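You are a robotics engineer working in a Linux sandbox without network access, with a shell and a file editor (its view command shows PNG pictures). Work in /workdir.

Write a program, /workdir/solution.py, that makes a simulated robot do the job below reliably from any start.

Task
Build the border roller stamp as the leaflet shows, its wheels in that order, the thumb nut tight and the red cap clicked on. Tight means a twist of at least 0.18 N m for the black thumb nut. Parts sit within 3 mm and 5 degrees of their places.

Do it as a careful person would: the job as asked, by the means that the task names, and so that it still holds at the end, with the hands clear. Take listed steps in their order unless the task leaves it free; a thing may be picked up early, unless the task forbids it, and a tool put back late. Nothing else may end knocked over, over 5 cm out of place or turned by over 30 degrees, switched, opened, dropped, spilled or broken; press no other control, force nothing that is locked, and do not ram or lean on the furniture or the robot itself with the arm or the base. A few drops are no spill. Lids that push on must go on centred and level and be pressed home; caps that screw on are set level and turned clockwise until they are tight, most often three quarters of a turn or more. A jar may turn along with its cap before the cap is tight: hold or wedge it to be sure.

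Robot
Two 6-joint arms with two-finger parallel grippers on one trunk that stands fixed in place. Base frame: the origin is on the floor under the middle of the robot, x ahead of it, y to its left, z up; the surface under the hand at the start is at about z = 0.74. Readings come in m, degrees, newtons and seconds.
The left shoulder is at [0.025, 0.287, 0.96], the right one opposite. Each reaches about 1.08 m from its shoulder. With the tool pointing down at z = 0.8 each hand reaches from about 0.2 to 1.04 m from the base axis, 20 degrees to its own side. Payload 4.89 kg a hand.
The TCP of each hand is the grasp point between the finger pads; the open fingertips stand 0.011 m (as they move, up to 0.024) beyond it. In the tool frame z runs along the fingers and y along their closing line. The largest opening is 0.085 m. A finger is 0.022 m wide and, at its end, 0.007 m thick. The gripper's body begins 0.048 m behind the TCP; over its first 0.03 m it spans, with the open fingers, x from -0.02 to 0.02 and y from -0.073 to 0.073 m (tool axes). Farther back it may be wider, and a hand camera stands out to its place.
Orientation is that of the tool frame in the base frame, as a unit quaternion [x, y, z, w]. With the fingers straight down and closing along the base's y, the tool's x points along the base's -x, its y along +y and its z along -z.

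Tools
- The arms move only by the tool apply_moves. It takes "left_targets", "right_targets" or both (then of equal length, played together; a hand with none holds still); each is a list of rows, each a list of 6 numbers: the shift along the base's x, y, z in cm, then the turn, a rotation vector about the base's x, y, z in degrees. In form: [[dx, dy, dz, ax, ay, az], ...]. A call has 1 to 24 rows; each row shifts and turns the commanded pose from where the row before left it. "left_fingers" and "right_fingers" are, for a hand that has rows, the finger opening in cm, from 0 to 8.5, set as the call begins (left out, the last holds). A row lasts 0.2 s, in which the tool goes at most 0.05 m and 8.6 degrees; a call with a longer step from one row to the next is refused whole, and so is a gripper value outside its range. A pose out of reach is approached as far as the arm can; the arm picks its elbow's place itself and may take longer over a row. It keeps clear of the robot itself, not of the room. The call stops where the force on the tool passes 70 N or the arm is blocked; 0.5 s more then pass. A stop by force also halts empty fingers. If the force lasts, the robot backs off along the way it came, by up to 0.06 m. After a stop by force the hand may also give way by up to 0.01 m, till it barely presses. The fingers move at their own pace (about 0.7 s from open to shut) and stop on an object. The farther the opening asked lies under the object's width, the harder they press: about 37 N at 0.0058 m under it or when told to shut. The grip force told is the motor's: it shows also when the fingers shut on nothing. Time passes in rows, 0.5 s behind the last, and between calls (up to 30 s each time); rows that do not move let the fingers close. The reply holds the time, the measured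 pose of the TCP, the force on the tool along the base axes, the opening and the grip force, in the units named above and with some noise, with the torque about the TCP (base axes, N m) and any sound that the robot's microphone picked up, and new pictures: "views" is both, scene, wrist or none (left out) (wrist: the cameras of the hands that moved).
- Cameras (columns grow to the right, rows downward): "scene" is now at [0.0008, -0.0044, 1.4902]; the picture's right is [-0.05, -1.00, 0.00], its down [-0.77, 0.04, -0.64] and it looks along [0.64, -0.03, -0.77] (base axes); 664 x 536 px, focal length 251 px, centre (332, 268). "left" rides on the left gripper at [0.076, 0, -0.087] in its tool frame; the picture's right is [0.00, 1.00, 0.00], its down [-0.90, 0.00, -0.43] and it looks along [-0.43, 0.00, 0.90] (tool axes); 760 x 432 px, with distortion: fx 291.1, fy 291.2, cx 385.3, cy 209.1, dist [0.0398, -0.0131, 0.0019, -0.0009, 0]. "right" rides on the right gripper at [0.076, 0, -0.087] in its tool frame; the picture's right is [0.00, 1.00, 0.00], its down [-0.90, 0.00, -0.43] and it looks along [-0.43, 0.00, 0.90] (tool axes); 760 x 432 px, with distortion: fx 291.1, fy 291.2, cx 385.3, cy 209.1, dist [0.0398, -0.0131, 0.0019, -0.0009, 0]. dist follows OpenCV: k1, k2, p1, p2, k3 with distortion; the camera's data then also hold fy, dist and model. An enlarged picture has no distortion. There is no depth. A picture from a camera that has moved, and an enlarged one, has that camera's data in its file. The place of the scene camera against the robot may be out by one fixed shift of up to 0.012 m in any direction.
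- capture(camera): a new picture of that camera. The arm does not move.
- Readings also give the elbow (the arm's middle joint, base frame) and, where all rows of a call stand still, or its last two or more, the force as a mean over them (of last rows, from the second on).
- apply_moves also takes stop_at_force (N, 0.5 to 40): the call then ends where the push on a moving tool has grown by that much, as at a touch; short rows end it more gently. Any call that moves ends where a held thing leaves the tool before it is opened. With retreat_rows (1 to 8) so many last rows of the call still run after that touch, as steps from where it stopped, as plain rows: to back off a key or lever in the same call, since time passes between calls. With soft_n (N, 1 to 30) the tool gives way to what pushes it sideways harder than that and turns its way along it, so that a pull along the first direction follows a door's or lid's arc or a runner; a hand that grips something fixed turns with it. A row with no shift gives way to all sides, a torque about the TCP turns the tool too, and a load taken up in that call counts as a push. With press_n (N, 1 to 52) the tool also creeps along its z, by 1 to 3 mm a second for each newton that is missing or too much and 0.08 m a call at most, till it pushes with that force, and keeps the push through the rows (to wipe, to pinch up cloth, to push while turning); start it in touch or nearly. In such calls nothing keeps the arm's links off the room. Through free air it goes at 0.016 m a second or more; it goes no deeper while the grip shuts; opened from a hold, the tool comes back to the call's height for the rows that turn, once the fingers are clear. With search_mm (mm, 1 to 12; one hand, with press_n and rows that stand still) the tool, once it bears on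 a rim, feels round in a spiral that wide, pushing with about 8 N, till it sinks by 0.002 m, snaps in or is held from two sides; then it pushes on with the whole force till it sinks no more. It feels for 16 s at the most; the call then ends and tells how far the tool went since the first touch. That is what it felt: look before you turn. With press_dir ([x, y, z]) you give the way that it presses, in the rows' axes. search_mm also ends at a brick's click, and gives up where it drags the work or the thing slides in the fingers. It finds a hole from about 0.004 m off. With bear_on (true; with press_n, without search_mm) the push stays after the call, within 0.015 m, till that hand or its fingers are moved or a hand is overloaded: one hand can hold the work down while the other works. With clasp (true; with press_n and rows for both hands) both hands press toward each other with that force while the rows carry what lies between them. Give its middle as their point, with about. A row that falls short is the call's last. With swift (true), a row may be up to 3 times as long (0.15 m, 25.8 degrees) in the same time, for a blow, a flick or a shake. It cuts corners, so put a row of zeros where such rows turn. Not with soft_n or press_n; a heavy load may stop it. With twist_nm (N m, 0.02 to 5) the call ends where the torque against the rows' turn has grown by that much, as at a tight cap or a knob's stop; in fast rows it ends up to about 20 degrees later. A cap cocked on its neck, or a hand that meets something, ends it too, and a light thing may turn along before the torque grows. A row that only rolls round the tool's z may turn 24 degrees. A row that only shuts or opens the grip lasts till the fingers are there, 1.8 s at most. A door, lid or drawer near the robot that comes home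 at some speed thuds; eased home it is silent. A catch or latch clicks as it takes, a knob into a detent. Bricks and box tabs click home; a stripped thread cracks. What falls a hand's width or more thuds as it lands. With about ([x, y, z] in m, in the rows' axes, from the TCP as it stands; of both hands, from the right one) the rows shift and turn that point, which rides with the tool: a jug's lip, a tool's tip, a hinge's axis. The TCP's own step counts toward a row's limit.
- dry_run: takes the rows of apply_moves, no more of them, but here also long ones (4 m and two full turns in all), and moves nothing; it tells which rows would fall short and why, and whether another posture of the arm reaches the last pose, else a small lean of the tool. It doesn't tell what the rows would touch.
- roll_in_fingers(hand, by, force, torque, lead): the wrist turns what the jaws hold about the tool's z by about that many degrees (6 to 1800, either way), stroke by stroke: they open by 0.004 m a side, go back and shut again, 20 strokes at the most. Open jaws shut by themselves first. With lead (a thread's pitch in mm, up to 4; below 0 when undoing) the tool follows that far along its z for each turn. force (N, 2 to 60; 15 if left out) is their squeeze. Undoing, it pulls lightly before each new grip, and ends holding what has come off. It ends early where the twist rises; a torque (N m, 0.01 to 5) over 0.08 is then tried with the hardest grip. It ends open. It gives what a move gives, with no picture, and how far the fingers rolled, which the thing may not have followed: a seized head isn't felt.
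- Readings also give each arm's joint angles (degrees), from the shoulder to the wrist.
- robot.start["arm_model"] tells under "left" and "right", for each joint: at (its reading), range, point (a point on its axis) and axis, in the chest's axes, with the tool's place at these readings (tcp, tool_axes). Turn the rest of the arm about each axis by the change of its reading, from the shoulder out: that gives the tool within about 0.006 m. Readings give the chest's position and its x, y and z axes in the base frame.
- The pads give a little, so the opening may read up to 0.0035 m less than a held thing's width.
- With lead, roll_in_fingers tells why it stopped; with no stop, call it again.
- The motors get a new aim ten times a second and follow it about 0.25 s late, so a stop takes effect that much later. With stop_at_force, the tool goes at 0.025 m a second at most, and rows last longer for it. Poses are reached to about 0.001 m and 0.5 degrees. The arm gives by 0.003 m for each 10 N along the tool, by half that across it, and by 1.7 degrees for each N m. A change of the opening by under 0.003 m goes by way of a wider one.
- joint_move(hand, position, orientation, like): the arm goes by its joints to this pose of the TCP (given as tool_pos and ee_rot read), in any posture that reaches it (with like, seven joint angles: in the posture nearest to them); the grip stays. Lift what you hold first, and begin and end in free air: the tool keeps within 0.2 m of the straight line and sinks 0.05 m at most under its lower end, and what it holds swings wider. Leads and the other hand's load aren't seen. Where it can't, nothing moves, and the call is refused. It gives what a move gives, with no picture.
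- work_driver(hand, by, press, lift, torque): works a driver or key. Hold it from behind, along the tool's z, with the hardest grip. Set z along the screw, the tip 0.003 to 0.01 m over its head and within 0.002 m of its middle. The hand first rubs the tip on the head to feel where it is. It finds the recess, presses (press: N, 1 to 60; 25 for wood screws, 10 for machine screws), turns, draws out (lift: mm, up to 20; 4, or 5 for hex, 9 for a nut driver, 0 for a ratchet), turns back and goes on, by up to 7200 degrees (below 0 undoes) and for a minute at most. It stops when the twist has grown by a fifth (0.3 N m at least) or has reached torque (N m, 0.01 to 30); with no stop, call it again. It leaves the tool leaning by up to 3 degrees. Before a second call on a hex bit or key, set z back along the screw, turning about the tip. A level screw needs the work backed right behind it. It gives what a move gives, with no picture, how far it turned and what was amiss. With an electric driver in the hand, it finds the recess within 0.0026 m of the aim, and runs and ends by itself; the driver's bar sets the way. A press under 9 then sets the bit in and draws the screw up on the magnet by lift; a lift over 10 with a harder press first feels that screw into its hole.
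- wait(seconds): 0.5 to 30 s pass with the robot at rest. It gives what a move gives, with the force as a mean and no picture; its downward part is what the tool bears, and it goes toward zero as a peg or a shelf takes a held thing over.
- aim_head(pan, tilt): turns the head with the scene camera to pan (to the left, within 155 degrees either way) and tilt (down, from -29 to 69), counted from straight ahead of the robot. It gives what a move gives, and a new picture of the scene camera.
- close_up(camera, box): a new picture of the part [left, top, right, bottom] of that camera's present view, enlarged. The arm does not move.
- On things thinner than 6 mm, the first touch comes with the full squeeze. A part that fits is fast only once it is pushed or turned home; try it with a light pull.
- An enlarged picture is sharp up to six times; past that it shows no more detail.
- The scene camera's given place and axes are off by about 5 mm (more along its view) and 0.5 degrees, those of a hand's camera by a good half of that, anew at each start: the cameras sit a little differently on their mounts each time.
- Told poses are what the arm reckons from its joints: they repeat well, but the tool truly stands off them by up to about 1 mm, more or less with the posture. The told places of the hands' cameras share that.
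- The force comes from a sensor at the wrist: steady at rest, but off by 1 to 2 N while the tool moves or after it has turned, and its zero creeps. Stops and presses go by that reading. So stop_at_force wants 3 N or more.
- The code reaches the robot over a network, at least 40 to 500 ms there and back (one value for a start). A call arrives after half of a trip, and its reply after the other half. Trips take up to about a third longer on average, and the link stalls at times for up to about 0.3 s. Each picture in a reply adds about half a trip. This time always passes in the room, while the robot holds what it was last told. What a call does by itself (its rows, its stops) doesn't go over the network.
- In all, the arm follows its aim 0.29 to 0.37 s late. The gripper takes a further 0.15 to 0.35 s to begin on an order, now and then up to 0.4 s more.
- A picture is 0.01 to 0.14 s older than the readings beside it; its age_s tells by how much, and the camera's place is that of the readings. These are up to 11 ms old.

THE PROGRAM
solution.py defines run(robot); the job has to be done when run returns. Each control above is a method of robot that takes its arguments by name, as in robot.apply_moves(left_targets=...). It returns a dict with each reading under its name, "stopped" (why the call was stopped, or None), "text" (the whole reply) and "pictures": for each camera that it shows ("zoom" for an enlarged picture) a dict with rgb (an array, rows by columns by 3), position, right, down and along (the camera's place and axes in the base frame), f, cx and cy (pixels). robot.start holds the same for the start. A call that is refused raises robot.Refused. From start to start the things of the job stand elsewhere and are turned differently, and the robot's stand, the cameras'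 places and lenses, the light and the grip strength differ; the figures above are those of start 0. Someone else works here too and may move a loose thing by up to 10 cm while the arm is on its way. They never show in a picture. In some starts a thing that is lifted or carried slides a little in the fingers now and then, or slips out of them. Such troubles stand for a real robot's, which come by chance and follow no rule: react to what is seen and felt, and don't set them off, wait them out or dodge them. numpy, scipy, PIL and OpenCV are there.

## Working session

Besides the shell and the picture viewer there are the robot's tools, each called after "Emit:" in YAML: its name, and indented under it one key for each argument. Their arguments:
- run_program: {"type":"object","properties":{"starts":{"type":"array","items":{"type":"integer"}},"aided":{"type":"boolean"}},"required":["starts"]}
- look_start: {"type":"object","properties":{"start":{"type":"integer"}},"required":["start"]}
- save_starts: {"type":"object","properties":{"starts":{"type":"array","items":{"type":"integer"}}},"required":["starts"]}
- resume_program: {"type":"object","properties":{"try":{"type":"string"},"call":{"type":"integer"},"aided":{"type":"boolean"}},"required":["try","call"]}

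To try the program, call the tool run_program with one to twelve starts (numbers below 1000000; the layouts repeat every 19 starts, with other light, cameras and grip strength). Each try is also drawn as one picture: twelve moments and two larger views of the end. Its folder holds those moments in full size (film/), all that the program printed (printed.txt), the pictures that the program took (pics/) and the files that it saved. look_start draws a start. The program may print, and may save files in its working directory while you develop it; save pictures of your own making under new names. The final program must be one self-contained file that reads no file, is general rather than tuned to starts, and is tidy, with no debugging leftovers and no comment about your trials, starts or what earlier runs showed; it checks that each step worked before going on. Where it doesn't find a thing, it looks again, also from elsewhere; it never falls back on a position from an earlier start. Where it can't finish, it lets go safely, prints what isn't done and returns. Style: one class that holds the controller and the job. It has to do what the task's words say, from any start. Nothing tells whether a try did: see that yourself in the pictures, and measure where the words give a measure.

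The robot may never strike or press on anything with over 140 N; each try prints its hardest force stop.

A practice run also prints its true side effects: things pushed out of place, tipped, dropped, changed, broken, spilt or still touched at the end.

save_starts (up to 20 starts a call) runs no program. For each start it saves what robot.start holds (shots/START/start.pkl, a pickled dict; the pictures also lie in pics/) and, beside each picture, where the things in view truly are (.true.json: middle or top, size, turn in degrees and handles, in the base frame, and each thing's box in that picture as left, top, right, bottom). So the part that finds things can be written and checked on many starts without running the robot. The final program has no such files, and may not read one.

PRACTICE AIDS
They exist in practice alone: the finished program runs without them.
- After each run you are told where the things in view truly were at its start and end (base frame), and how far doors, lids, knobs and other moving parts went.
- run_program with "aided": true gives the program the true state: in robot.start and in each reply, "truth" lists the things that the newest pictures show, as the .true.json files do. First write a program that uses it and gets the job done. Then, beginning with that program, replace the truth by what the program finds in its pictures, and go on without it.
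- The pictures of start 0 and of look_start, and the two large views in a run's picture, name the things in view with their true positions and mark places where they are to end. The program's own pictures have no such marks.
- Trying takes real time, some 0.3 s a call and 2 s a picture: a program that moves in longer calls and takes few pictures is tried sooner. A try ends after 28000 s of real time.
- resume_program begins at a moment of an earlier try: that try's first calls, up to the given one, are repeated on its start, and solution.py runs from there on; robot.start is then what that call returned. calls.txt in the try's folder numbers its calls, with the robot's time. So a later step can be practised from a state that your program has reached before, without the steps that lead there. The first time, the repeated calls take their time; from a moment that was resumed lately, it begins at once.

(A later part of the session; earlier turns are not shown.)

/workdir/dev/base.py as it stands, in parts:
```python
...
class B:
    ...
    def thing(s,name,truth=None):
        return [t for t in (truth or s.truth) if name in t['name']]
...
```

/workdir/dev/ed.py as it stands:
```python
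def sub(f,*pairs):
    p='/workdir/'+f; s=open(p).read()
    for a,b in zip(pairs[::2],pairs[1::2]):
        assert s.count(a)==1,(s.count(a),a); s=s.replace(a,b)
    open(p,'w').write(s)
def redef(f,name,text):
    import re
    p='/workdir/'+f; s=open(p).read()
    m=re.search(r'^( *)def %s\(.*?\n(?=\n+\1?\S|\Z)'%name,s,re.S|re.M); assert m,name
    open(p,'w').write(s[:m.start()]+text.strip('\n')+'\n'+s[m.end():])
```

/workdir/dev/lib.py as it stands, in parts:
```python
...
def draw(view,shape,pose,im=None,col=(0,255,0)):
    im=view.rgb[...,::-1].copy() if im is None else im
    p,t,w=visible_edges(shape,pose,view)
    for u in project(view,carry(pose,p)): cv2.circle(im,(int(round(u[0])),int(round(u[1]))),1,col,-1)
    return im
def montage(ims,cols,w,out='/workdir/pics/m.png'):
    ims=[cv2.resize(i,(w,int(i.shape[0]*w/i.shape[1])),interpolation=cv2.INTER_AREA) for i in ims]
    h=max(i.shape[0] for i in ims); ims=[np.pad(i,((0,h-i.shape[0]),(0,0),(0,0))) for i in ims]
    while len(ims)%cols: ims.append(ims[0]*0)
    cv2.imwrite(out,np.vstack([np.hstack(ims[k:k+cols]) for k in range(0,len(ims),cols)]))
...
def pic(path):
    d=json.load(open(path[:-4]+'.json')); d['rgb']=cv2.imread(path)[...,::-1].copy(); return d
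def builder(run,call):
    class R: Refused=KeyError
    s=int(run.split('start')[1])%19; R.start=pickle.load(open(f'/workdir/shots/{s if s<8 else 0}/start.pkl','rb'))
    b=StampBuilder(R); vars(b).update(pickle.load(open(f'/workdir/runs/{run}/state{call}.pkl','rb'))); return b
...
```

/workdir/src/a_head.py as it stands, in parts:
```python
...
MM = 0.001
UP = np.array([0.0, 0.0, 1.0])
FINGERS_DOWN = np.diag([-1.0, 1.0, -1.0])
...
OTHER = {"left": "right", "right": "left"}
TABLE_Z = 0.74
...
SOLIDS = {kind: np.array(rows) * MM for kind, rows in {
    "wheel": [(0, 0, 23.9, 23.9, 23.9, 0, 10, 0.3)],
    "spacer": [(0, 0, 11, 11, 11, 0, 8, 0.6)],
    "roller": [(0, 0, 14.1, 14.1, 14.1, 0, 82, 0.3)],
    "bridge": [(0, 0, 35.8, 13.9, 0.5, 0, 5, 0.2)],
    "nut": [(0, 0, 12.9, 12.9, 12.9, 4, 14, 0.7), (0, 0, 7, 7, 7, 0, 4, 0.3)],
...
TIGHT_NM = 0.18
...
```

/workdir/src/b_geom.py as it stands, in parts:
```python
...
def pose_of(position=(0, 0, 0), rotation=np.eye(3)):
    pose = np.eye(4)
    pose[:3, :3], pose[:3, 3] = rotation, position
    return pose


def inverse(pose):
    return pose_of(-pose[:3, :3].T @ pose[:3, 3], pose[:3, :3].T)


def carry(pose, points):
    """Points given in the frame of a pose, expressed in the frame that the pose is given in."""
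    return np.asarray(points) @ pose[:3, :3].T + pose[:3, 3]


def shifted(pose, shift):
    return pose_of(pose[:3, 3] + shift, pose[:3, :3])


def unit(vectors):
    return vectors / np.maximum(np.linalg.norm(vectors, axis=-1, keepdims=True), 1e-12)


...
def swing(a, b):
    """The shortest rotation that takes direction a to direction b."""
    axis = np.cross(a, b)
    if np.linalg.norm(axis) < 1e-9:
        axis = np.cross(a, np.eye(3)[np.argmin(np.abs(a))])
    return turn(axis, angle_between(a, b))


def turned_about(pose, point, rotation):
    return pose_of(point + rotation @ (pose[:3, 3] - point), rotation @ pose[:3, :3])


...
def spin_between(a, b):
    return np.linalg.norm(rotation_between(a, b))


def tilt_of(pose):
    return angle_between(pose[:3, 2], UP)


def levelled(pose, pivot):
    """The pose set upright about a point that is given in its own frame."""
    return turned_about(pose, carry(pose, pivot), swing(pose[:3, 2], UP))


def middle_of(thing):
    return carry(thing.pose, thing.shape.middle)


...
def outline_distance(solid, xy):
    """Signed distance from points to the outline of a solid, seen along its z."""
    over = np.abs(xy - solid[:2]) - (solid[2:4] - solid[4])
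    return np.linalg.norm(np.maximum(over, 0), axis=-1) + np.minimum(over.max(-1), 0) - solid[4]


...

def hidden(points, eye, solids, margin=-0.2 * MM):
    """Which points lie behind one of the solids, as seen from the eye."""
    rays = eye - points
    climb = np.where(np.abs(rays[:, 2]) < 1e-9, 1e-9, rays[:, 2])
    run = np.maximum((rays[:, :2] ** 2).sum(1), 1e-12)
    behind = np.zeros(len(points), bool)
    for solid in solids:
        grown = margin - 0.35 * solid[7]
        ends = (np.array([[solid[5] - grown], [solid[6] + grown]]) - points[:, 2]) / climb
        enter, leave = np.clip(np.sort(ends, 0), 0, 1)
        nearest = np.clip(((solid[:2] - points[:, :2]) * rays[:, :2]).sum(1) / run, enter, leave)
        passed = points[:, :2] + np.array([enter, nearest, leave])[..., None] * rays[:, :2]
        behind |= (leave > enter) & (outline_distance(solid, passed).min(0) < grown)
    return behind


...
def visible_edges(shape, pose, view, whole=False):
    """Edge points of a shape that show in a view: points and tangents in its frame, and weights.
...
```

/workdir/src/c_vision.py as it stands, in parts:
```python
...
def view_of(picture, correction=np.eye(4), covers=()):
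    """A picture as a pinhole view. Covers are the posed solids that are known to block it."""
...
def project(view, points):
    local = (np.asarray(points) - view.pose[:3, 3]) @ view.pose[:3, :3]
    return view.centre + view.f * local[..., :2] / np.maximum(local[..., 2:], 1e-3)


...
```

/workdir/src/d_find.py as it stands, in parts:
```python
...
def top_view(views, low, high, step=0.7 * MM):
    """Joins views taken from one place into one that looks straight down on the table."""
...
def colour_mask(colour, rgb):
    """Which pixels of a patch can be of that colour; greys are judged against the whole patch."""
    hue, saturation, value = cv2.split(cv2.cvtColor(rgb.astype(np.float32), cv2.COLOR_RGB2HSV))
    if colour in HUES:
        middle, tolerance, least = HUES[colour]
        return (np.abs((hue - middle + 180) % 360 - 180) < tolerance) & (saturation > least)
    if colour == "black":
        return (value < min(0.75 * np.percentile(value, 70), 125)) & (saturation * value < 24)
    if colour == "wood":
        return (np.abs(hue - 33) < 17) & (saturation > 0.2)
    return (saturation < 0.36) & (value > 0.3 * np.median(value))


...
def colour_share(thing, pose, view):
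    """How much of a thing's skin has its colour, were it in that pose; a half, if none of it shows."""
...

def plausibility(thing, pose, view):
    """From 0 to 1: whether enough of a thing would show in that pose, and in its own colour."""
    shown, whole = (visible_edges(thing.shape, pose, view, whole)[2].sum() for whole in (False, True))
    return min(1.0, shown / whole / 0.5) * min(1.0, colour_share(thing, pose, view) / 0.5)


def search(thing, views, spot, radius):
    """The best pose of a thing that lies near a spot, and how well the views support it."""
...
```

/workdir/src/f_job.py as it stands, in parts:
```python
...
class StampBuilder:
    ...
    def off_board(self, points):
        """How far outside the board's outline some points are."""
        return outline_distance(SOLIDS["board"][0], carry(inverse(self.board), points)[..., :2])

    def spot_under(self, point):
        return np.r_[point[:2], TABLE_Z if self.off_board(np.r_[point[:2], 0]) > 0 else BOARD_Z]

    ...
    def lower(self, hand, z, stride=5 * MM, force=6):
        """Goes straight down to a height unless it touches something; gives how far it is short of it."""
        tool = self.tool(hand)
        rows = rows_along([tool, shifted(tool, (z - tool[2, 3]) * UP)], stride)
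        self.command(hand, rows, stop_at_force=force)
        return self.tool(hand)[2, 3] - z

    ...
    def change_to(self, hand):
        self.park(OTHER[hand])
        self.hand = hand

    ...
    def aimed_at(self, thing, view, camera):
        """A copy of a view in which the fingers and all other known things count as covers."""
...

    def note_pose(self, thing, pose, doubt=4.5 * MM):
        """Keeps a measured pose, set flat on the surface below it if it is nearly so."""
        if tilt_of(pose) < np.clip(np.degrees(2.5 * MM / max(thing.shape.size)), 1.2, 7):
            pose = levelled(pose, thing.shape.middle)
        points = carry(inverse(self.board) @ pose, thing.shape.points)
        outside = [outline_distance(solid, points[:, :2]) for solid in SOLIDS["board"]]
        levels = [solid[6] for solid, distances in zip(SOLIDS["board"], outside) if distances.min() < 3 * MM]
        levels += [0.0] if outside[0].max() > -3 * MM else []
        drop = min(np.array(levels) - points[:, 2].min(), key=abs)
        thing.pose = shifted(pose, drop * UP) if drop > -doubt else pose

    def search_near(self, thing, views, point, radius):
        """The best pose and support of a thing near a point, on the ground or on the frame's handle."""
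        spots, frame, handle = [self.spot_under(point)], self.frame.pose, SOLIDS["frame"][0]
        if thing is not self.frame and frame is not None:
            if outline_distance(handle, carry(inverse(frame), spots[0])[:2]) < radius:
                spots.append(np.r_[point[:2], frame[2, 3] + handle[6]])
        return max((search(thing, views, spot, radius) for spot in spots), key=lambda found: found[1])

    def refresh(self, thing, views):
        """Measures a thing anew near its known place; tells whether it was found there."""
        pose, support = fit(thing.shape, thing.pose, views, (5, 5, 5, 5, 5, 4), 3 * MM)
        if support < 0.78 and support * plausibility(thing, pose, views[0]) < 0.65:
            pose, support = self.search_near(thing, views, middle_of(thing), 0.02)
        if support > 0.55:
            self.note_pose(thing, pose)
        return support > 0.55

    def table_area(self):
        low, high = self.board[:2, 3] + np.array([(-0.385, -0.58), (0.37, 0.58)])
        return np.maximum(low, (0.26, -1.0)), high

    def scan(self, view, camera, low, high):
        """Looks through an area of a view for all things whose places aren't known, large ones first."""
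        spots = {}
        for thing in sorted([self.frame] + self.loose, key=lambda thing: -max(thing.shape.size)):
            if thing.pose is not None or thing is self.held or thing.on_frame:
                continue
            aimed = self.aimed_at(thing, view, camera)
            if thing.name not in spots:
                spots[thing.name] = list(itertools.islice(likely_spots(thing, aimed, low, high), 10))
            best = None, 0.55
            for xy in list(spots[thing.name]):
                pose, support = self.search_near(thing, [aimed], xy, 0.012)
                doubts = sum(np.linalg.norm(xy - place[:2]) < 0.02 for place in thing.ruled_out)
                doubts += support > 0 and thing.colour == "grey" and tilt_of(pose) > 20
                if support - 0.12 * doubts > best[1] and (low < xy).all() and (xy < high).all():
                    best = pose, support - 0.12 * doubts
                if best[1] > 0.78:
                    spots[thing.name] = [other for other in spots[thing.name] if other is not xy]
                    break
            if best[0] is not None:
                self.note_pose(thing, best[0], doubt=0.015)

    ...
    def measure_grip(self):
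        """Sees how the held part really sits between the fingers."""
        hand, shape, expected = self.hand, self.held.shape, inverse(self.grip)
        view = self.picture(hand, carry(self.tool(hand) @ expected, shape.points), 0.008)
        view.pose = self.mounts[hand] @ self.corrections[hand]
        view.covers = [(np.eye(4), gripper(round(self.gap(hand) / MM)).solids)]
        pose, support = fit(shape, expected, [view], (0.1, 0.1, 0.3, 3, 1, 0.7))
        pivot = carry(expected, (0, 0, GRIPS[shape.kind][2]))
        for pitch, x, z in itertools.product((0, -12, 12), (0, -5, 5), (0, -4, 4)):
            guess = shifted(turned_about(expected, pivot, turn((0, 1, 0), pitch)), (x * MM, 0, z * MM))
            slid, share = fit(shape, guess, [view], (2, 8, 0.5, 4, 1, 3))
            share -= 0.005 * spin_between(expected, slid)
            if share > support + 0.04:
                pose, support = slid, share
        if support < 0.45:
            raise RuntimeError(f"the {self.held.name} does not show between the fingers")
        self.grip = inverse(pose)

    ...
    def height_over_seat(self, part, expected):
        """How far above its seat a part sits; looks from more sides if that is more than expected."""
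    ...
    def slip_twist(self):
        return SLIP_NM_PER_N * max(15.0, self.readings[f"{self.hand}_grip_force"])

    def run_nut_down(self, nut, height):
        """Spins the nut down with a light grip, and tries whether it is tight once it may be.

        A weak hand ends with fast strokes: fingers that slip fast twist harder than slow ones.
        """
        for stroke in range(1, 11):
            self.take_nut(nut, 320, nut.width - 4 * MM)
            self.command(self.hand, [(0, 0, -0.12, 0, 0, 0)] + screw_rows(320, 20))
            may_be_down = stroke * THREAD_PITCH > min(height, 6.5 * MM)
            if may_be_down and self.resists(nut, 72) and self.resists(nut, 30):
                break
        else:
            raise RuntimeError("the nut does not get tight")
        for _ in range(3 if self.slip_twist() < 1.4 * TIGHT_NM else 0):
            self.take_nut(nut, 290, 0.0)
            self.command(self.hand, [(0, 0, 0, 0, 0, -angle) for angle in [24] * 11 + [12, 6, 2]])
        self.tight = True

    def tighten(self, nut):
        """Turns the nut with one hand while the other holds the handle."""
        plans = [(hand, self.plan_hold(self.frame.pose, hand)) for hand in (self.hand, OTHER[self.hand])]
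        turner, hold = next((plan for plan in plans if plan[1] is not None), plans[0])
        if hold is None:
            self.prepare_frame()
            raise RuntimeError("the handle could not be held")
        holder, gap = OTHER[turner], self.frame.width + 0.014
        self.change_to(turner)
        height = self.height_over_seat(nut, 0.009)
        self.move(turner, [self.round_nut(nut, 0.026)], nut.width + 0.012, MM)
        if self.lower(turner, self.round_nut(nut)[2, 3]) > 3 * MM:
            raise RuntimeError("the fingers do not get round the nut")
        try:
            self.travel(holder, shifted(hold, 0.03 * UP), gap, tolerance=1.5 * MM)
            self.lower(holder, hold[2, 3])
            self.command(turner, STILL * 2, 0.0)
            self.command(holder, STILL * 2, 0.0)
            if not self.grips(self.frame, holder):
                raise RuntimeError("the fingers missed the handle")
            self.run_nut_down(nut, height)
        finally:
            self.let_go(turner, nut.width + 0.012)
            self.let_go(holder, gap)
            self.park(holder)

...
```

```bash
cd /workdir; cat src/e_arm.py; ls runs/016_start40/film runs/016_start17/film
```

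```text
# ---------------------------------------------------------------------------------- arm and gripper

def arm_of(start, hand):
    """The joints of an arm, in the base frame, as they stand at the start."""
    model = start["arm_model"][hand]
    chest = pose_of(start["chest position"], np.transpose(start["chest axes"]))
    at, limits, points, axes = (np.array(model[key])[np.any(model["axis"], axis=1)]
                                for key in ("at", "range", "point", "axis"))
    tool = pose_of(model["tcp"], Rotation.from_matrix(np.transpose(model["tool_axes"])).as_matrix())
    return SimpleNamespace(at=at, limits=limits, points=carry(chest, points),
                           axes=axes @ chest[:3, :3].T, tool=chest @ tool)


def posture(arm, angles):
    """The tool's pose, the joints' points and axes, and points along the forearm and wrist."""
    move, points, axes = np.eye(4), [], []
    for point, axis, change in zip(arm.points, arm.axes, angles - arm.at):
        points.append(carry(move, point))
        axes.append(move[:3, :3] @ axis)
        move = turned_about(move, points[-1], turn(axes[-1], change))
    corners = np.array(points[2:5] + [points[4] + axes[4] * (axes[4] @ (points[5] - points[4])), points[5]])
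    return SimpleNamespace(angles=angles, tool=move @ arm.tool, points=np.array(points), axes=np.array(axes),
                           links=np.linspace(corners[:-1], corners[1:], 6).reshape(-1, 3))


def reaching(arm, tool, folded=180):
    """The posture in which an arm easily reaches a pose, its elbow bent less than folded; or None."""
    angles = arm.at
    for _ in range(20):
        now = posture(arm, angles)
        miss = np.r_[tool[:3, 3] - now.tool[:3, 3], np.radians(rotation_between(now.tool, tool))]
        if np.linalg.norm(miss) < 1e-4:
            within = ((angles > arm.limits[:, 0]) & (angles < arm.limits[:, 1])).all()
            return now if within and 18 < abs(angles[2]) < folded and 25 < abs(angles[4]) < 155 else None
        slopes = np.c_[np.cross(now.axes, now.tool[:3, 3] - now.points), now.axes].T
        change = np.degrees(np.linalg.lstsq(slopes, miss, rcond=1e-4)[0])
        angles = angles + change * min(1.0, 25 / max(np.abs(change[:5]).max(), abs(change[5]) / 4))
        angles[5] = (angles[5] + 180) % 360 - 180
    return None


def fingertip(gap):
    """How far the fingertips stand beyond the TCP at an opening."""
    return MM * np.interp(gap / MM, (0, 14, 28, 40, 50, 60, 70, 85),
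                          (23.8, 24.4, 23.6, 22.5, 20.8, 18.9, 16.1, 10.8))


@functools.lru_cache(maxsize=None)
def gripper(gap_mm):
    """The solids and surface points of fingers, body, wrist and camera, in the tool's frame."""
    tip, inner = fingertip(gap_mm * MM) / MM, gap_mm / 2
    fingers = [(0, side * (inner + thick / 2), half, thick / 2, 0.5, tip - back, tip - front, 0)
               for half, thick, back, front in ((11, 7, 19, 0), (11, 14, 38, 19), (20, 32, 72, 38))
               for side in (1, -1)]
    solids = MM * np.array(fingers + [(0, 0, 22, 75, 2, -100, -45, 0), (0, 0, 48, 48, 48, -300, -75, 0),
                                      (72, 0, 40, 30, 2, -130, -70, 0)])
    spacings = MM * np.array([3, 3, 6, 6, 8, 8, 4, 14, 9])
    return SimpleNamespace(solids=solids[:7], points=np.vstack(list(map(surface, solids, spacings))))


def gripper_points(tool, *gaps):
    return carry(tool, np.vstack([gripper(round(gap / MM)).points for gap in gaps]))


def grip_width(kind, yaw):
    return 2 * SOLIDS[kind][0, 2] if kind == "bridge" and yaw % 180 else GRIPS[kind][0]


def grip_pose(kind, yaw, pitch):
    """The tool's pose in the frame of a thing that it grips."""
    _, x, z, depth = GRIPS[kind]
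    rotation = turn(UP, yaw) @ turn((0, 1, 0), pitch) @ FINGERS_DOWN
    return pose_of((x, 0, z), rotation) @ pose_of((0, 0, depth - fingertip(grip_width(kind, yaw))))


def between_fingers(thing, pose):
    """A thing's pose in the tool's frame once the fingers have squared and centred it."""
    _, x, z, _ = GRIPS[thing.kind]
    closing, axis = np.array([0.0, 1.0, 0.0]), unit(pose[:3, 2] * (1, 0, 1))
    rotations = [np.c_[np.cross(closing, axis), closing, axis] @ turn(UP, yaw)
                 for yaw in ((0,) if thing.shape.is_round else (0, 90, 180, 270))]
    rotation = max(rotations, key=lambda rotation: rotation[:, 0] @ pose[:3, 0])
    return pose_of(carry(pose, (x, 0, z)) * (1, 0, 1) - rotation @ (x, 0, z), rotation)


def rows_along(path, stride=0.049, twist=8.4):
    """Rows for apply_moves that lead through poses, in steps of at most that length and angle."""
    rows = []
    for a, b in zip(path, path[1:]):
        shift, rotation = b[:3, 3] - a[:3, 3], rotation_between(a, b)
        count = int(np.ceil(max(np.linalg.norm(shift) / stride, np.linalg.norm(rotation) / twist, 1)))
        rows += [np.r_[100 * shift, rotation] / count] * count
    return rows


def screw_rows(angle, pace):
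    """Rows for apply_moves that turn clockwise and follow the nut's thread down."""
    return [(0, 0, -100 * THREAD_PITCH * pace / 360, 0, 0, -pace)] * round(angle / pace)


def cheapest(options, penalty):
    """The option with the least sum of its own cost, its first item, and its penalty; or None."""
    best, least = None, np.inf
    for option in sorted(options, key=lambda option: option[0]):
        if option[0] >= least:
            break
        total = option[0] + penalty(*option[1:])
        if total < least:
            best, least = option[1:], total
    return best
runs/016_start17/film:
00_0s.png
01_63s.png
02_131s.png
03_165s.png
04_238s.png
05_355s.png
06_506s.png
07_698s.png
08_955s.png
09_1121s.png
10_1316s.png
11_1478s.png

runs/016_start40/film:
00_0s.png
01_48s.png
02_76s.png
03_143s.png
04_184s.png
05_230s.png
06_293s.png
07_367s.png
08_460s.png
09_603s.png
10_764s.png
11_937s.png
```

```bash
cd /workdir; for d in runs/016_start*; do echo == $d; grep -E " turn |X inc" $d/dev.txt | sed -E 's/^ *[0-9.]+ #[0-9]+ +//; s/fy .* lean/lean/; s/ HF.*//; s/\{.*\}//; s/lean [0-9.]+ F \[[^]]*\] T \[[^,]*,[^,]*, ([^]]*)\]/Tz \1/' | tr '\n' '|' | sed 's/turn //g; s/  */ /g'; echo; done
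```

```text
== runs/016_start10
-320 rel 69 Tz -0.02 g 8.5|-320 rel 109 Tz -0.02 g 8.7|-320 rel 149 Tz -0.03 g 8.8|-320 rel 189 Tz -0.02 g 11.2|-320 rel 229 Tz -0.02 g 11.2|-320 rel 269 Tz -0.02 g 11.0|-320 rel 11 Tz 0.03 g 9.9|X inc g 23.8 8:0.14 7:0.12 7:0.05 7:0.03 6:0.08 6:0.12 4:0.08 4:0.19 3:0.01 3:0.09 3:0.12 3:0.08 2:0.22 2:0.12 1:0.16 1:0.02 1:0.0 1:0.11 0:0.19 0:0.07|-72 rel 0 Tz -0.14 g 22.9|-22 rel 359 Tz 0.12 g 23.9|-30 rel 0 Tz -0.23 g 24.1|-22 rel 359 Tz 0.22 g 23.7|-284 rel 351 Tz 0.15 g 24.0|-284 rel 347 Tz 0.16 g 24.1|-284 rel 344 Tz 0.13 g 23.9|
== runs/016_start12
-320 rel 128 Tz -0.02 g 13.9|-320 rel 168 Tz -0.02 g 15.3|-320 rel 207 Tz -0.02 g 14.5|-320 rel 248 Tz -0.03 g 19.4|-320 rel 289 Tz -0.02 g 18.2|-320 rel 329 Tz -0.02 g 17.9|-320 rel 64 Tz 0.06 g 17.5|X inc g 38.8 61:0.15 60:0.18 60:0.02 60:0.07 59:0.14 57:0.12 54:0.25 51:0.19 50:0.15 50:0.03 50:0.2 49:0.07 49:0.23 48:0.23 47:0.21 47:0.11 47:0.13 47:0.0 46:0.1 46:0.18|-72 rel 46 Tz -0.32 g 39.0|-22 rel 45 Tz 0.17 g 39.0|-30 rel 46 Tz -0.39 g 38.9|-22 rel 45 Tz 0.16 g 38.8|
== runs/016_start15
-320 rel 97 Tz -0.49 g 11.3|-320 rel 137 Tz -0.49 g 11.4|-320 rel 177 Tz -0.49 g 11.4|-320 rel 217 Tz -0.47 g 12.1|-320 rel 257 Tz -0.48 g 11.9|-320 rel 297 Tz -0.48 g 12.2|X inc g 30.9 292:-0.35 288:-0.4 285:-0.41 281:-0.38 277:-0.4 273:-0.41 269:-0.41 265:-0.43 261:-0.44 257:-0.45 253:-0.45 249:-0.47 245:-0.46 241:-0.46 237:-0.46 233:-0.46 229:-0.44 225:-0.49 222:-0.5 218:-0.51|-72 rel 146 Tz -0.08 g 30.5|-320 rel 30 Tz -0.06 g 12.9|X inc g 30.9 29:0.17 29:0.12 29:0.11 28:0.09 28:0.19 26:0.2 24:0.16 23:0.14 22:0.18 22:0.08 22:0.02 22:0.02 21:0.07 21:0.14 21:0.1 20:0.15 20:0.08 20:0.12 19:0.14 19:0.19|-72 rel 19 Tz -0.32 g 30.6|-22 rel 18 Tz 0.23 g 30.9|-30 rel 18 Tz -0.29 g 30.3|-22 rel 17 Tz 0.09 g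 30.8|-284 rel 11 Tz 0.17 g 30.9|-284 rel 7 Tz 0.21 g 30.9|-284 rel 6 Tz 0.25 g 30.5|
== runs/016_start16
-320 rel 118 Tz 0.04 g 8.1|-320 rel 160 Tz 0.05 g 8.1|-320 rel 199 Tz 0.07 g 10.2|-320 rel 239 Tz 0.07 g 10.5|-320 rel 280 Tz 0.05 g 10.3|-320 rel 320 Tz 0.06 g 10.0|-320 rel 65 Tz 0.16 g 9.8|X inc g 26.8 63:0.17 60:0.2 58:0.21 55:0.15 53:0.2 52:0.13 52:0.07 52:0.08 52:0.21 51:0.2 51:0.22 51:0.18 51:0.24 50:0.19 50:0.08 50:0.16 49:0.2 49:0.21 49:0.22 48:0.18|-72 rel 48 Tz -0.23 g 27.2|-22 rel 47 Tz 0.24 g 26.7|-30 rel 47 Tz -0.21 g 26.6|-22 rel 47 Tz 0.21 g 26.6|-284 rel 41 Tz 0.24 g 26.9|-284 rel 38 Tz 0.25 g 26.8|-284 rel 35 Tz 0.29 g 26.5|
== runs/016_start17
-320 rel 269 Tz -0.15 g 8.1|-320 rel 311 Tz -0.14 g 8.1|-320 rel 351 Tz -0.13 g 7.8|-320 rel 30 Tz -0.15 g 8.3|-320 rel 72 Tz -0.16 g 8.1|-320 rel 117 Tz -0.14 g 9.6|X inc g 20.8 113:-0.14 109:-0.12 106:-0.12 102:-0.11 97:-0.13 93:-0.13 90:-0.13 86:-0.12 82:-0.12 77:-0.14 74:-0.14 69:-0.17 66:-0.12 62:-0.15 58:-0.12 54:-0.14 50:-0.16 46:-0.19 42:-0.17 38:-0.15|-72 rel 326 Tz -0.01 g 21.3|-320 rel 207 Tz 0.01 g 8.8|X inc g 21.4 207:0.12 207:0.1 205:0.11 205:0.07 205:0.08 205:0.09 204:0.08 204:0.07 203:0.12 203:0.09 203:0.03 203:0.05 203:0.05 203:0.05 202:0.07 202:0.07 202:0.05 202:0.07 202:0.03 201:0.05|-72 rel 201 Tz -0.08 g 20.6|-22 rel 200 Tz 0.14 g 20.7|-30 rel 200 Tz 0.13 g 21.1|-320 rel 198 Tz 0.04 g 10.5|X inc g 21.2 198:0.14 198:0.1 198:0.07 198:-0.02 198:0.1 197:0.14 197:0.09 197:0.11 197:0.04 197:0.13 197:0.14 196:0.12 196:0.07 196:0.09 196:-0.05 196:0.01 196:0.14 196:0.12 196:0.07 196:0.06|-72 rel 196 Tz -0.14 g 20.3|-22 rel 195 Tz 0.14 g 20.9|-30 rel 195 Tz -0.13 g 20.3|-22 rel 195 Tz 0.15 g 20.8|-284 rel 191 Tz 0.16 g 20.5|-284 rel 189 Tz 0.18 g 20.5|-284 rel 188 Tz 0.08 g 21.2|
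== runs/016_start26
-320 rel 32 Tz -0.03 g 6.6|-320 rel 72 Tz -0.05 g 6.5|-320 rel 111 Tz -0.04 g 6.2|-320 rel 152 Tz -0.03 g 6.2|-320 rel 192 Tz -0.03 g 8.4|-320 rel 233 Tz -0.03 g 8.3|-320 rel 341 Tz -0.03 g 7.6|X inc g 20.9 339:0.06 336:0.06 335:0.11 332:0.11 331:0.09 331:0.11 331:0.12 331:0.05 330:0.13 330:0.13 329:0.09 329:0.15 329:0.06 329:0.08 328:0.07 328:0.09 328:0.11 327:0.09 327:0.06 327:0.1|-72 rel 326 Tz -0.25 g 20.9|-22 rel 326 Tz 0.18 g 21.0|-30 rel 326 Tz -0.21 g 20.5|-22 rel 325 Tz 0.22 g 21.0|-284 rel 317 Tz 0.24 g 21.0|-284 rel 314 Tz 0.24 g 20.6|-284 rel 312 Tz 0.28 g 20.9|
== runs/016_start40
-320 rel 12 Tz 0.06 g 10.6|-320 rel 53 Tz 0.06 g 11.8|-320 rel 92 Tz 0.06 g 12.6|-320 rel 133 Tz 0.06 g 12.1|-320 rel 172 Tz 0.07 g 11.3|-320 rel 212 Tz 0.05 g 11.0|-320 rel 319 Tz 0.12 g 11.9|X inc g 37.6 315:0.17 312:0.15 309:0.22 306:0.2 303:0.21 303:0.29 303:0.16 303:0.14 302:0.29 302:0.29 301:0.19 301:0.27 302:0.16 301:0.19 301:0.28 300:0.38 299:0.32 298:0.3 298:0.27 298:0.18|-72 rel 297 Tz -0.28 g 38.1|-22 rel 297 Tz 0.41 g 37.4|-30 rel 296 Tz -0.22 g 37.9|-22 rel 296 Tz 0.3 g 38.2|
== runs/016_start43
-320 rel 277 Tz 0.26 g 9.3|-320 rel 317 Tz 0.23 g 9.5|-320 rel 357 Tz 0.23 g 7.7|-320 rel 38 Tz 0.25 g 9.0|-320 rel 78 Tz 0.23 g 9.8|-320 rel 118 Tz 0.23 g 9.6|X inc g 24.9 115:0.12 111:0.15 107:0.14 103:0.18 99:0.17 95:0.17 91:0.18 87:0.17 83:0.16 79:0.21 75:0.18 71:0.18 67:0.18 63:0.2 59:0.17 55:0.18 52:0.17 47:0.18 44:0.21 40:0.22|-72 rel 327 Tz 0.07 g 24.9|-320 rel 220 Tz 0.15 g 8.9|X inc g 25.0 217:0.16 217:0.18 216:0.15 216:0.13 215:0.14 215:0.18 215:0.24 213:0.2 213:0.11 213:0.16 212:0.15 213:0.13 212:0.27 212:0.2 212:0.22 211:0.18 211:0.14 211:0.23 211:0.21 210:0.22|-72 rel 210 Tz -0.18 g 24.6|-22 rel 209 Tz 0.25 g 24.7|-30 rel 209 Tz -0.11 g 24.7|-22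 rel 209 Tz 0.13 g 25.1|-284 rel 202 Tz 0.21 g 24.9|-284 rel 198 Tz 0.19 g 25.1|-284 rel 197 Tz 0.27 g 25.3|
```

```bash
cd /workdir; cat > /tmp/t1.py <<'E'
exec(open('dev/lib.py').read())
b=builder('016_start17',482); R='runs/016_start17/pics/'
cap=b.loose[0]; h=b.hand; print(h, middle_of(cap))
def V(n):
    v=view_of(pic(R+f'{n}_zoom.png'),b.corrections[h]); b.readings[h+'_finger_gap']=0.028
    return b.aimed_at(cap,v,h)
v1,v2=V(530),V(533)
_fit=fit
def fit(shape,pose,views,slack,*a,**k):
    p,s=_fit(shape,pose,views,slack,*a,**k); print('  from %.0f -> tilt %.1f sup %.2f'%(tilt_of(pose),tilt_of(p),s),slack,carry(p,shape.middle)*1000); return p,s
p,s=b.search_near(cap,[v1],middle_of(cap),0.02); print(tilt_of(p),s)
p2,s=b.search_near(cap,[v2,v1],middle_of(cap),0.02); print(tilt_of(p2),s)
q=_fit(cap.shape,cap.pose,[v1],(.3,.3,8,6,6,5))[0]
ims=[]
for v,pp in ((v1,q),(v1,p),(v2,p2),(v2,p)):
    im=draw(v,cap.shape,pp); u=project(v,middle_of(cap)).astype(int); ims.append(cv2.resize(im[max(0,u[1]-110):u[1]+110,u[0]-110:u[0]+110],(440,440)))
montage(ims,4,400,'/tmp/m.jpg')
E
python3 /tmp/t1.py
```

```text
left [ 0.53 -0.06  0.75]
  from 0 -> tilt 0.0 sup 0.94 (0.3, 0.3, 8, 6, 6, 5) [533.06 -64.9  751.83]
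  from 0 -> tilt 0.0 sup 0.94 (0.3, 0.3, 3, 3, 3, 3) [532.97 -64.95 751.55]
  from 0 -> tilt 0.4 sup 0.94 (8, 8, 8, 6, 6, 5) [533.08 -64.89 751.92]
  from 0 -> tilt 0.3 sup 0.94 (8, 8, 3, 3, 3, 3) [532.99 -64.94 751.61]
  from 0 -> tilt 0.4 sup 0.94 (8, 8, 8, 6, 6, 5) [533.08 -64.89 751.92]
  from 0 -> tilt 0.3 sup 0.94 (8, 8, 3, 3, 3, 3) [532.99 -64.94 751.61]
  from 45 -> tilt 36.4 sup 0.86 (8, 8, 8, 6, 6, 5) [533.69 -64.53 754.66]
  from 36 -> tilt 36.0 sup 0.83 (8, 8, 3, 3, 3, 3) [533.6  -64.57 754.38]
  from 45 -> tilt 36.0 sup 0.85 (8, 8, 8, 6, 6, 5) [533.7  -64.48 754.76]
  from 36 -> tilt 35.5 sup 0.86 (8, 8, 3, 3, 3, 3) [533.71 -64.49 754.81]
  from 180 -> tilt 179.6 sup 0.76 (8, 8, 8, 6, 6, 5) [533.09 -64.88 751.96]
  from 180 -> tilt 179.6 sup 0.76 (8, 8, 3, 3, 3, 3) [533.01 -64.94 751.65]
  from 135 -> tilt 143.1 sup 0.72 (8, 8, 8, 6, 6, 5) [533.64 -64.58 754.44]
  from 143 -> tilt 144.3 sup 0.72 (8, 8, 3, 3, 3, 3) [533.62 -64.54 754.5 ]
36.04031329780923 0.7222283382964383
  from 0 -> tilt 0.1 sup 0.90 (0.3, 0.3, 8, 6, 6, 5) [533.62 -64.4  753.97]
  from 0 -> tilt 0.1 sup 0.90 (0.3, 0.3, 3, 3, 3, 3) [533.61 -64.41 753.94]
  from 0 -> tilt 1.3 sup 0.91 (8, 8, 8, 6, 6, 5) [533.6  -64.41 753.96]
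  from 1 -> tilt 1.6 sup 0.91 (8, 8, 3, 3, 3, 3) [533.6  -64.41 753.94]
  from 0 -> tilt 1.3 sup 0.91 (8, 8, 8, 6, 6, 5) [533.6  -64.41 753.96]
  from 1 -> tilt 1.6 sup 0.91 (8, 8, 3, 3, 3, 3) [533.6  -64.41 753.94]
  from 180 -> tilt 178.7 sup 0.74 (8, 8, 8, 6, 6, 5) [533.61 -64.41 753.96]
  from 179 -> tilt 178.5 sup 0.73 (8, 8, 3, 3, 3, 3) [533.6  -64.41 753.96]
  from 0 -> tilt 4.3 sup 0.61 (8, 8, 8, 6, 6, 5) [536.8  -62.88 753.52]
  from 4 -> tilt 4.4 sup 0.61 (8, 8, 3, 3, 3, 3) [536.74 -62.92 753.46]
  from 90 -> tilt 94.3 sup 0.63 (8, 8, 8, 6, 6, 5) [534.82 -63.74 754.93]
  from 94 -> tilt 93.9 sup 0.65 (8, 8, 3, 3, 3, 3) [534.17 -64.13 754.37]
  from 180 -> tilt 175.3 sup 0.54 (8, 8, 8, 6, 6, 5) [536.79 -62.88 753.5 ]
  from 175 -> tilt 175.1 sup 0.53 (8, 8, 3, 3, 3, 3) [536.73 -62.91 753.44]
0.12279195839866472 0.8999251019667379
```

View /tmp/m.jpg

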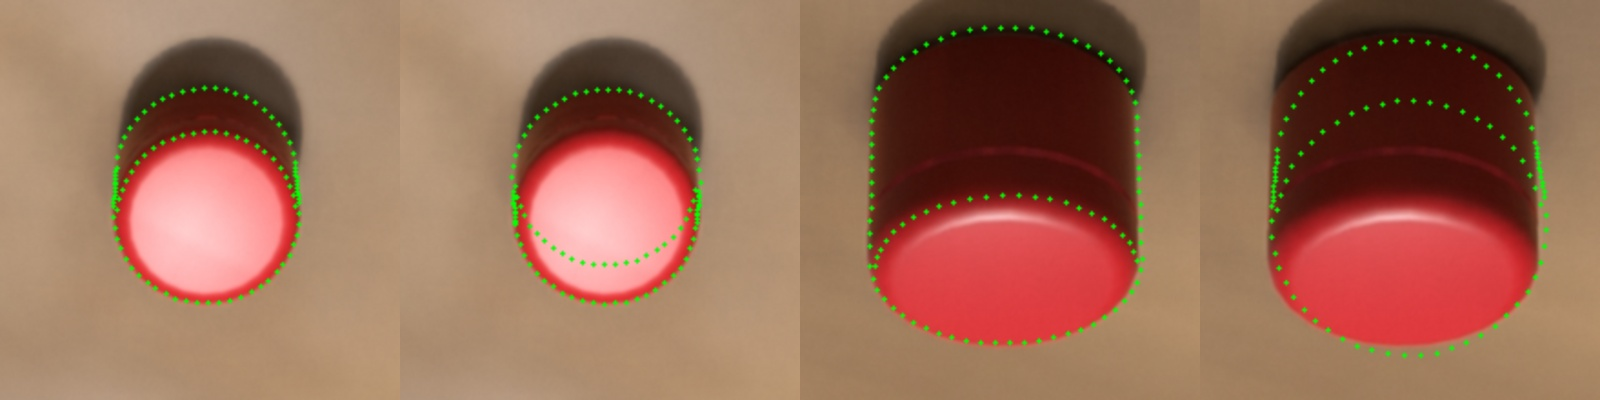

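```bash
cd /workdir; ls dev; cat dev/ed.py; grep -h " grip \[" runs/01[3-6]*/dev.txt | sed -E 's/.*sup ([0-9.]+)\/([0-9.]+).*/\2/' | sort -n | head -20 | tr '\n' ' '; grep -h " grip \[" runs/01[3-6]*/dev.txt | wc -l; grep -H -B2 " grip \[" runs/01[3-6]*/dev.txt | grep -B2 -E "sup [0-9.]+/0\.[1-6]" | cut -c1-220; cat dev/t_scan.py | head -60
```

```text
base.py
cal.pkl
e1.py
e2.py
e3.py
e4.py
e5.py
e6.py
ed.py
lib.py
mont.py
ortho.py
scene0.pkl
scene1.pkl
scene2.pkl
scene3.pkl
scene4.pkl
scene5.pkl
scene6.pkl
scene7.pkl
t_cal.py
t_cast.py
t_col.py
t_dims.py
t_dims2.py
t_hand.py
t_leaf.py
t_mock.py
t_plan.py
t_scan.py
t_show.py
t_survey.py
x_drop.py
x_inc.py
x_nut.py
x_tq.py
z_dev.py
def sub(f,*pairs):
    p='/workdir/'+f; s=open(p).read()
    for a,b in zip(pairs[::2],pairs[1::2]):
        assert s.count(a)==1,(s.count(a),a); s=s.replace(a,b)
    open(p,'w').write(s)
def redef(f,name,text):
    import re
    p='/workdir/'+f; s=open(p).read()
    m=re.search(r'^( *)def %s\(.*?\n(?=\n+\1?\S|\Z)'%name,s,re.S|re.M); assert m,name
    open(p,'w').write(s[:m.start()]+text.strip('\n')+'\n'+s[m.end():])
0.53 0.62 0.80 0.81 0.81 0.81 0.82 0.82 0.82 0.82 0.82 0.83 0.83 0.83 0.83 0.83 0.83 0.83 0.83 0.83 285
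runs/014_start25/dev.txt- 316.3 #137   held right 0.014 38.9 [-4.02  0.   21.16]
runs/014_start25/dev.txt- 316.3 #137   fit lift 0 yaw 180
runs/014_start25/dev.txt: 319.0 #139   grip [-7.44 -0.43 24.69] axis [-1.26  0.08] sup 0.37/0.53 at [ 627. -296.  873.] tilt 52.3 ERR [ 0.5 -1.6 -3.7] tt 90
--
runs/016_start17/dev.txt-1049.2 #489   slide_on red cap
runs/016_start17/dev.txt-1049.2 #489     fit lift 0 yaw 0
runs/016_start17/dev.txt:1052.3 #491     grip [ 0.86 -0.07 18.16] axis [0.1 0.1] sup 0.15/0.62 at [625.  44. 881.] tilt 0.7 ERR [-4.5 -2.6  5.2] tt 36
import sys; sys.path.insert(0,'/workdir/dev')
from lib import *
import lib
def surveys(run):
    fs=[f for f in sorted(glob.glob(f'/workdir/runs/{run}/pics/*zoom.png')) if json.load(open(f[:-4]+'.json'))['position'][2]>1.4][1:]
    return [fs[k:k+6] for k in range(0,len(fs),6)]
def first_state(run): return min(int(s.split('state')[1][:-4]) for s in glob.glob(f'/workdir/runs/{run}/state*.pkl'))
if __name__=='__main__':
  for run in sys.argv[1:]:
    b=builder(run,first_state(run)); low,high=b.table_area()
    for t in [b.frame]+b.loose: t.pose=None
    v=top_view([view_of(pic(f),b.corrections['scene']) for f in surveys(run)[0]],low,high+(.1,0))
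    log=[]; sn=b.search_near
    def f(th,*a):
        p,s=sn(th,*a)
        if th.colour=='grey' and s>.45: log.append(f"{th.kind[0]}{(carry(p,th.shape.middle)[:2]*1000).round().astype(int)}/{tilt_of(p):.0f}:{s:.2f}")
        return p,s
    b.search_near=f; b.scan(v,'scene',low,high); print(run,' '.join(dict.fromkeys(log)),[t.name for t in b.loose if t.pose is None],flush=True)
```

```bash
cd /workdir; cat > /tmp/e.py <<'E'
import sys; sys.path.insert(0,'dev')
from ed import *
sub('src/d_find.py','''        return (np.abs((hue - middle + 180) % 360 - 180) < tolerance) & (saturation > least)
''','''        glare = np.interp(value, (200, 250), (0.0, 0.6))
        return (np.abs((hue - middle + 180) % 360 - 180) < tolerance) & (saturation > least * (1 - glare))
''')
F='src/f_job.py'
sub(F,'''    def spot_under(self, point):
''','''    def ledges(self, thing):
        """The solids of the frame on which another thing may come to lie: its handle and its top."""
        if thing is self.frame or self.frame.pose is None:
            return []
        handle, _, *broad = (solid for solid in self.frame.shape.solids if solid[2] > 0.02)
        return [(self.frame.pose, solid) for solid in [handle] + broad[-1:]]

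    def spot_under(self, point):
''')
redef(F,'note_pose','''
    def note_pose(self, thing, pose, doubt=4.5 * MM):
        """Keeps a measured pose, set flat on the surface below it if it is nearly so."""
        if tilt_of(pose) < np.clip(np.degrees(2.5 * MM / max(thing.shape.size)), 1.2, 7):
            pose = levelled(pose, thing.shape.middle)
        points = carry(pose, thing.shape.points)
        levels = tops_near([(self.board, solid) for solid in SOLIDS["board"]] + self.ledges(thing),
                           points, 3 * MM)
        levels += [TABLE_Z] if self.off_board(points).max() > -3 * MM else []
        drop = min(np.array(levels) - points[:, 2].min(), key=abs)
        thing.pose = shifted(pose, drop * UP) if drop > -doubt else pose
''')
redef(F,'search_near','''
    def search_near(self, thing, views, point, radius):
        """The best pose and support of a thing near a point, on the ground or on the frame."""
        spot = self.spot_under(point)
        levels = [spot[2]] + tops_near(self.ledges(thing), spot[None], radius)
        return best_of(search(thing, views, np.r_[spot[:2], z], radius) for z in levels)
''')
redef(F,'refresh','''
    def refresh(self, thing, views):
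        """Measures a thing anew near its known place; tells whether it was found there."""
        pose, support = fit(thing.shape, thing.pose, views, (5, 5, 5, 5, 5, 4), 3 * MM)
        if support < 0.78:
            support *= plausibility(thing, pose, views[0])
        if support < (0.65 if tilt_of(pose) < 10 else 0.9):
            found = self.search_near(thing, views, middle_of(thing), 0.02)
            pose, support = best_of([(pose, support), found]) if support > 0.65 else found
        if support > 0.55:
            self.note_pose(thing, pose)
        return support > 0.55
''')
sub(F,'''            best = None, 0.55
            for xy in list(spots[thing.name]):
                pose, support = self.search_near(thing, [aimed], xy, 0.012)
                doubts = sum(np.linalg.norm(xy - place[:2]) < 0.02 for place in thing.ruled_out)
''','''            best = None, 0.55
            tops = [(carry(frame, (*solid[:2], 0))[:2], solid[2]) for frame, solid in self.ledges(thing)[1:]]
            for xy, radius in [(xy, 0.012) for xy in spots[thing.name]] + tops:
                pose, support = self.search_near(thing, [aimed], xy, radius)
                doubts = sum(np.linalg.norm(xy - place[:2]) < radius + 8 * MM for place in thing.ruled_out)
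''',
'''itertools.product((0, -12, 12), (0, -5, 5), (0, -4, 4))''','''itertools.product((0, -12, 12, -30, 30), (0, -5, 5), (0, -4, 4))''',
'''            share -= 0.005 * spin_between(expected, slid)
''','''            share -= 0.005 * min(spin_between(expected, slid), 20)
''',
'''        if support < 0.45:
            raise RuntimeError(f"the {self.held.name} does not''','''        if support < 0.68 - 0.04 * self.failures:
            raise RuntimeError(f"the {self.held.name} does not''',
'''        holder, gap = OTHER[turner], self.frame.width + 0.014
        self.change_to(turner)
        height = self.height_over_seat(nut, 0.009)
''','''        holder, gap, before = OTHER[turner], self.frame.width + 0.014, self.frame.pose
        self.change_to(turner)
        height = self.height_over_seat(nut, 0.009)
        hold = self.frame.pose @ inverse(before) @ hold
''',
'''            self.lower(holder, hold[2, 3])
''','''            if self.lower(holder, hold[2, 3]) > 8 * MM:
                raise RuntimeError("the fingers do not get round the handle")
''',
'''        for _ in range(3 if self.slip_twist() < 1.4 * TIGHT_NM else 0):
''','''        for _ in range(sum(3 for margin in (1.1, 1.4) if self.slip_twist() < margin * TIGHT_NM)):
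''')
sub('src/b_geom.py','''def hidden(points, eye''','''def tops_near(solids, points, distance):
    """The heights of the tops of those posed solids that come that near to some points, sideways."""
    return [pose[2, 3] + solid[6] for pose, solid in solids
            if outline_distance(solid, carry(inverse(pose), points)[:, :2]).min() < distance]


def hidden(points, eye''')
sub('src/d_find.py','''def plausibility(''','''def best_of(fits):
    return max(fits, key=lambda pose_and_support: pose_and_support[1])


def plausibility(''')
E
python3 /tmp/e.py; cat > /tmp/t1.py <<'E'
exec(open('dev/lib.py').read())
b=builder('016_start17',482); R='runs/016_start17/pics/'
cap=b.loose[0]; h=b.hand; print(h, middle_of(cap))
def V(n):
    v=view_of(pic(R+f'{n}_zoom.png'),b.corrections[h]); b.readings[h+'_finger_gap']=0.028
    return b.aimed_at(cap,v,h)
v1,v2=V(530),V(533)
p,s=b.search_near(cap,[v1],middle_of(cap),0.02); print(tilt_of(p),s)
# mirrored start
cap.pose=turned_about(p,carry(p,cap.shape.middle),swing(UP,unit(v2.told@inverse(b.mounts[h]))[:3,2]*0+ -(v2.told@inverse(b.mounts[h]))[:3,2])); print(tilt_of(cap.pose)); wrong=cap.pose
print(b.refresh(cap,[v2,v1]),tilt_of(cap.pose))
b.held=cap; b.grip=inverse(pose_of(np.array([3.38,0,20.96+5.5])*MM,FINGERS_DOWN)); b.readings[h+'_finger_gap']=.014
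b.picture=lambda *a: view_of(pic(R+'537_zoom.png'))
t=time.process_time()
try: b.measure_grip(); print('grip',tilt_of(b.grip),carry(inverse(b.grip),cap.shape.middle)*1000)
except RuntimeError as e: print(e)
print(time.process_time()-t)
b=builder('016_start17',525); cap=b.loose[0]; cap.on_frame=False
fs=sorted(f for f in glob.glob(R+'*.png') if int(f.split('/')[-1].split('_')[0])>575)[:20]
print([f.split('/')[-1] for f in fs])
z=[f for f in fs if 'zoom' in f and pic(f)['position'][2]>1.4][:6]; low,high=b.table_area()
v=top_view([view_of(pic(f),b.corrections['scene']) for f in z],low,high+(.1,0)); b.scan(v,'scene',low,high); print('scene',cap.pose is not None and middle_of(cap)*1000)
for f in fs:
    if 'zoom' in f: continue
    c=f.split('_')[-1][:-4]; cap.pose=None; b.readings[c+'_finger_gap']=.085; v=view_of(pic(f),b.corrections[c]); spot=(v.told@inverse(b.mounts[c]))[:3,3]+(.06,0,0)
    t=time.process_time(); b.scan(v,c,*np.clip([spot[:2]-.2,spot[:2]+.2],low,high)); print(f[-14:],spot,cap.pose is not None and (middle_of(cap)*1000,tilt_of(cap.pose)),'%.1f'%(time.process_time()-t))
E
python3 /tmp/t1.py
```

```text
left [ 0.53 -0.06  0.75]
0.02391121395507989 0.939269738157017
36.21598715841633
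True 1.0003362473192162e-17
grip 145.53116427957073 [ 5.02 -0.43 26.03]
0.44624303499999973
['576_zoom.png', '577_zoom.png', '578_zoom.png', '579_zoom.png', '580_zoom.png', '581_zoom.png', '583_left.png', '585_left.png', '587_left.png', '589_left.png', '592_right.png', '594_right.png', '596_right.png', '598_right.png', '600_zoom.png', '601_zoom.png', '602_zoom.png', '603_zoom.png', '604_zoom.png', '605_zoom.png']
scene False
s/583_left.png [0.74 0.1  1.  ] False 0.8
s/585_left.png [0.46 0.11 1.  ] False 0.8
s/587_left.png [0.74 0.31 1.  ] False 0.8
s/589_left.png [0.46 0.31 1.  ] False 0.5
/592_right.png [ 0.74 -0.14  1.  ] False 0.8
/594_right.png [ 0.46 -0.14  1.  ] False 0.5
/596_right.png [ 0.74 -0.35  1.  ] False 0.5
/598_right.png [ 0.46 -0.35  1.  ] False 0.5
```

```bash
cd /workdir; cat > /tmp/t2.py <<'E'
exec(open('dev/lib.py').read())
R='runs/016_start17/pics/'
b=builder('016_start17',525); cap=b.loose[0]; cap.on_frame=False; ims=[]
print([s*1000 for _,s in b.ledges(cap)])
true=pose_of((0.656,0.062,0.8424))
for f in ['583_left','585_left','592_right','594_right']:
    c=f.split('_')[-1]; b.readings[c+'_finger_gap']=.085; v=b.aimed_at(cap,view_of(pic(R+f+'.png'),b.corrections[c]),c)
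    p,s=fit(cap.shape,true,[v],(1,1,1,3,3,3)); print(f,s,plausibility(cap,p,v),colour_share(cap,p,v),len(visible_edges(cap.shape,p,v)[0]),len(visible_edges(cap.shape,p,v,True)[0]))
    u=project(v,true[:3,3]).astype(int); ims.append(cv2.resize(v.rgb[max(0,u[1]-60):u[1]+60,u[0]-60:u[0]+60,::-1],(400,400)))
montage(ims,4,400,'/tmp/m.jpg')
E
python3 /tmp/t2.py
```

```text
[array([132. ,   0. ,  53. ,  12.8,   6. ,   1. ,  20.5,   4.7]), array([20. ,  0. , 35.8, 13.9,  0.5, 88.4, 93.4,  0.2])]
583_left 0.9241963959517175 1.0 1.0 64 98
585_left 0.0 0.0 0.5 0 100
592_right 0.9213288960541819 1.0 1.0 64 100
594_right 0.0 0.0 0.5 0 99
```

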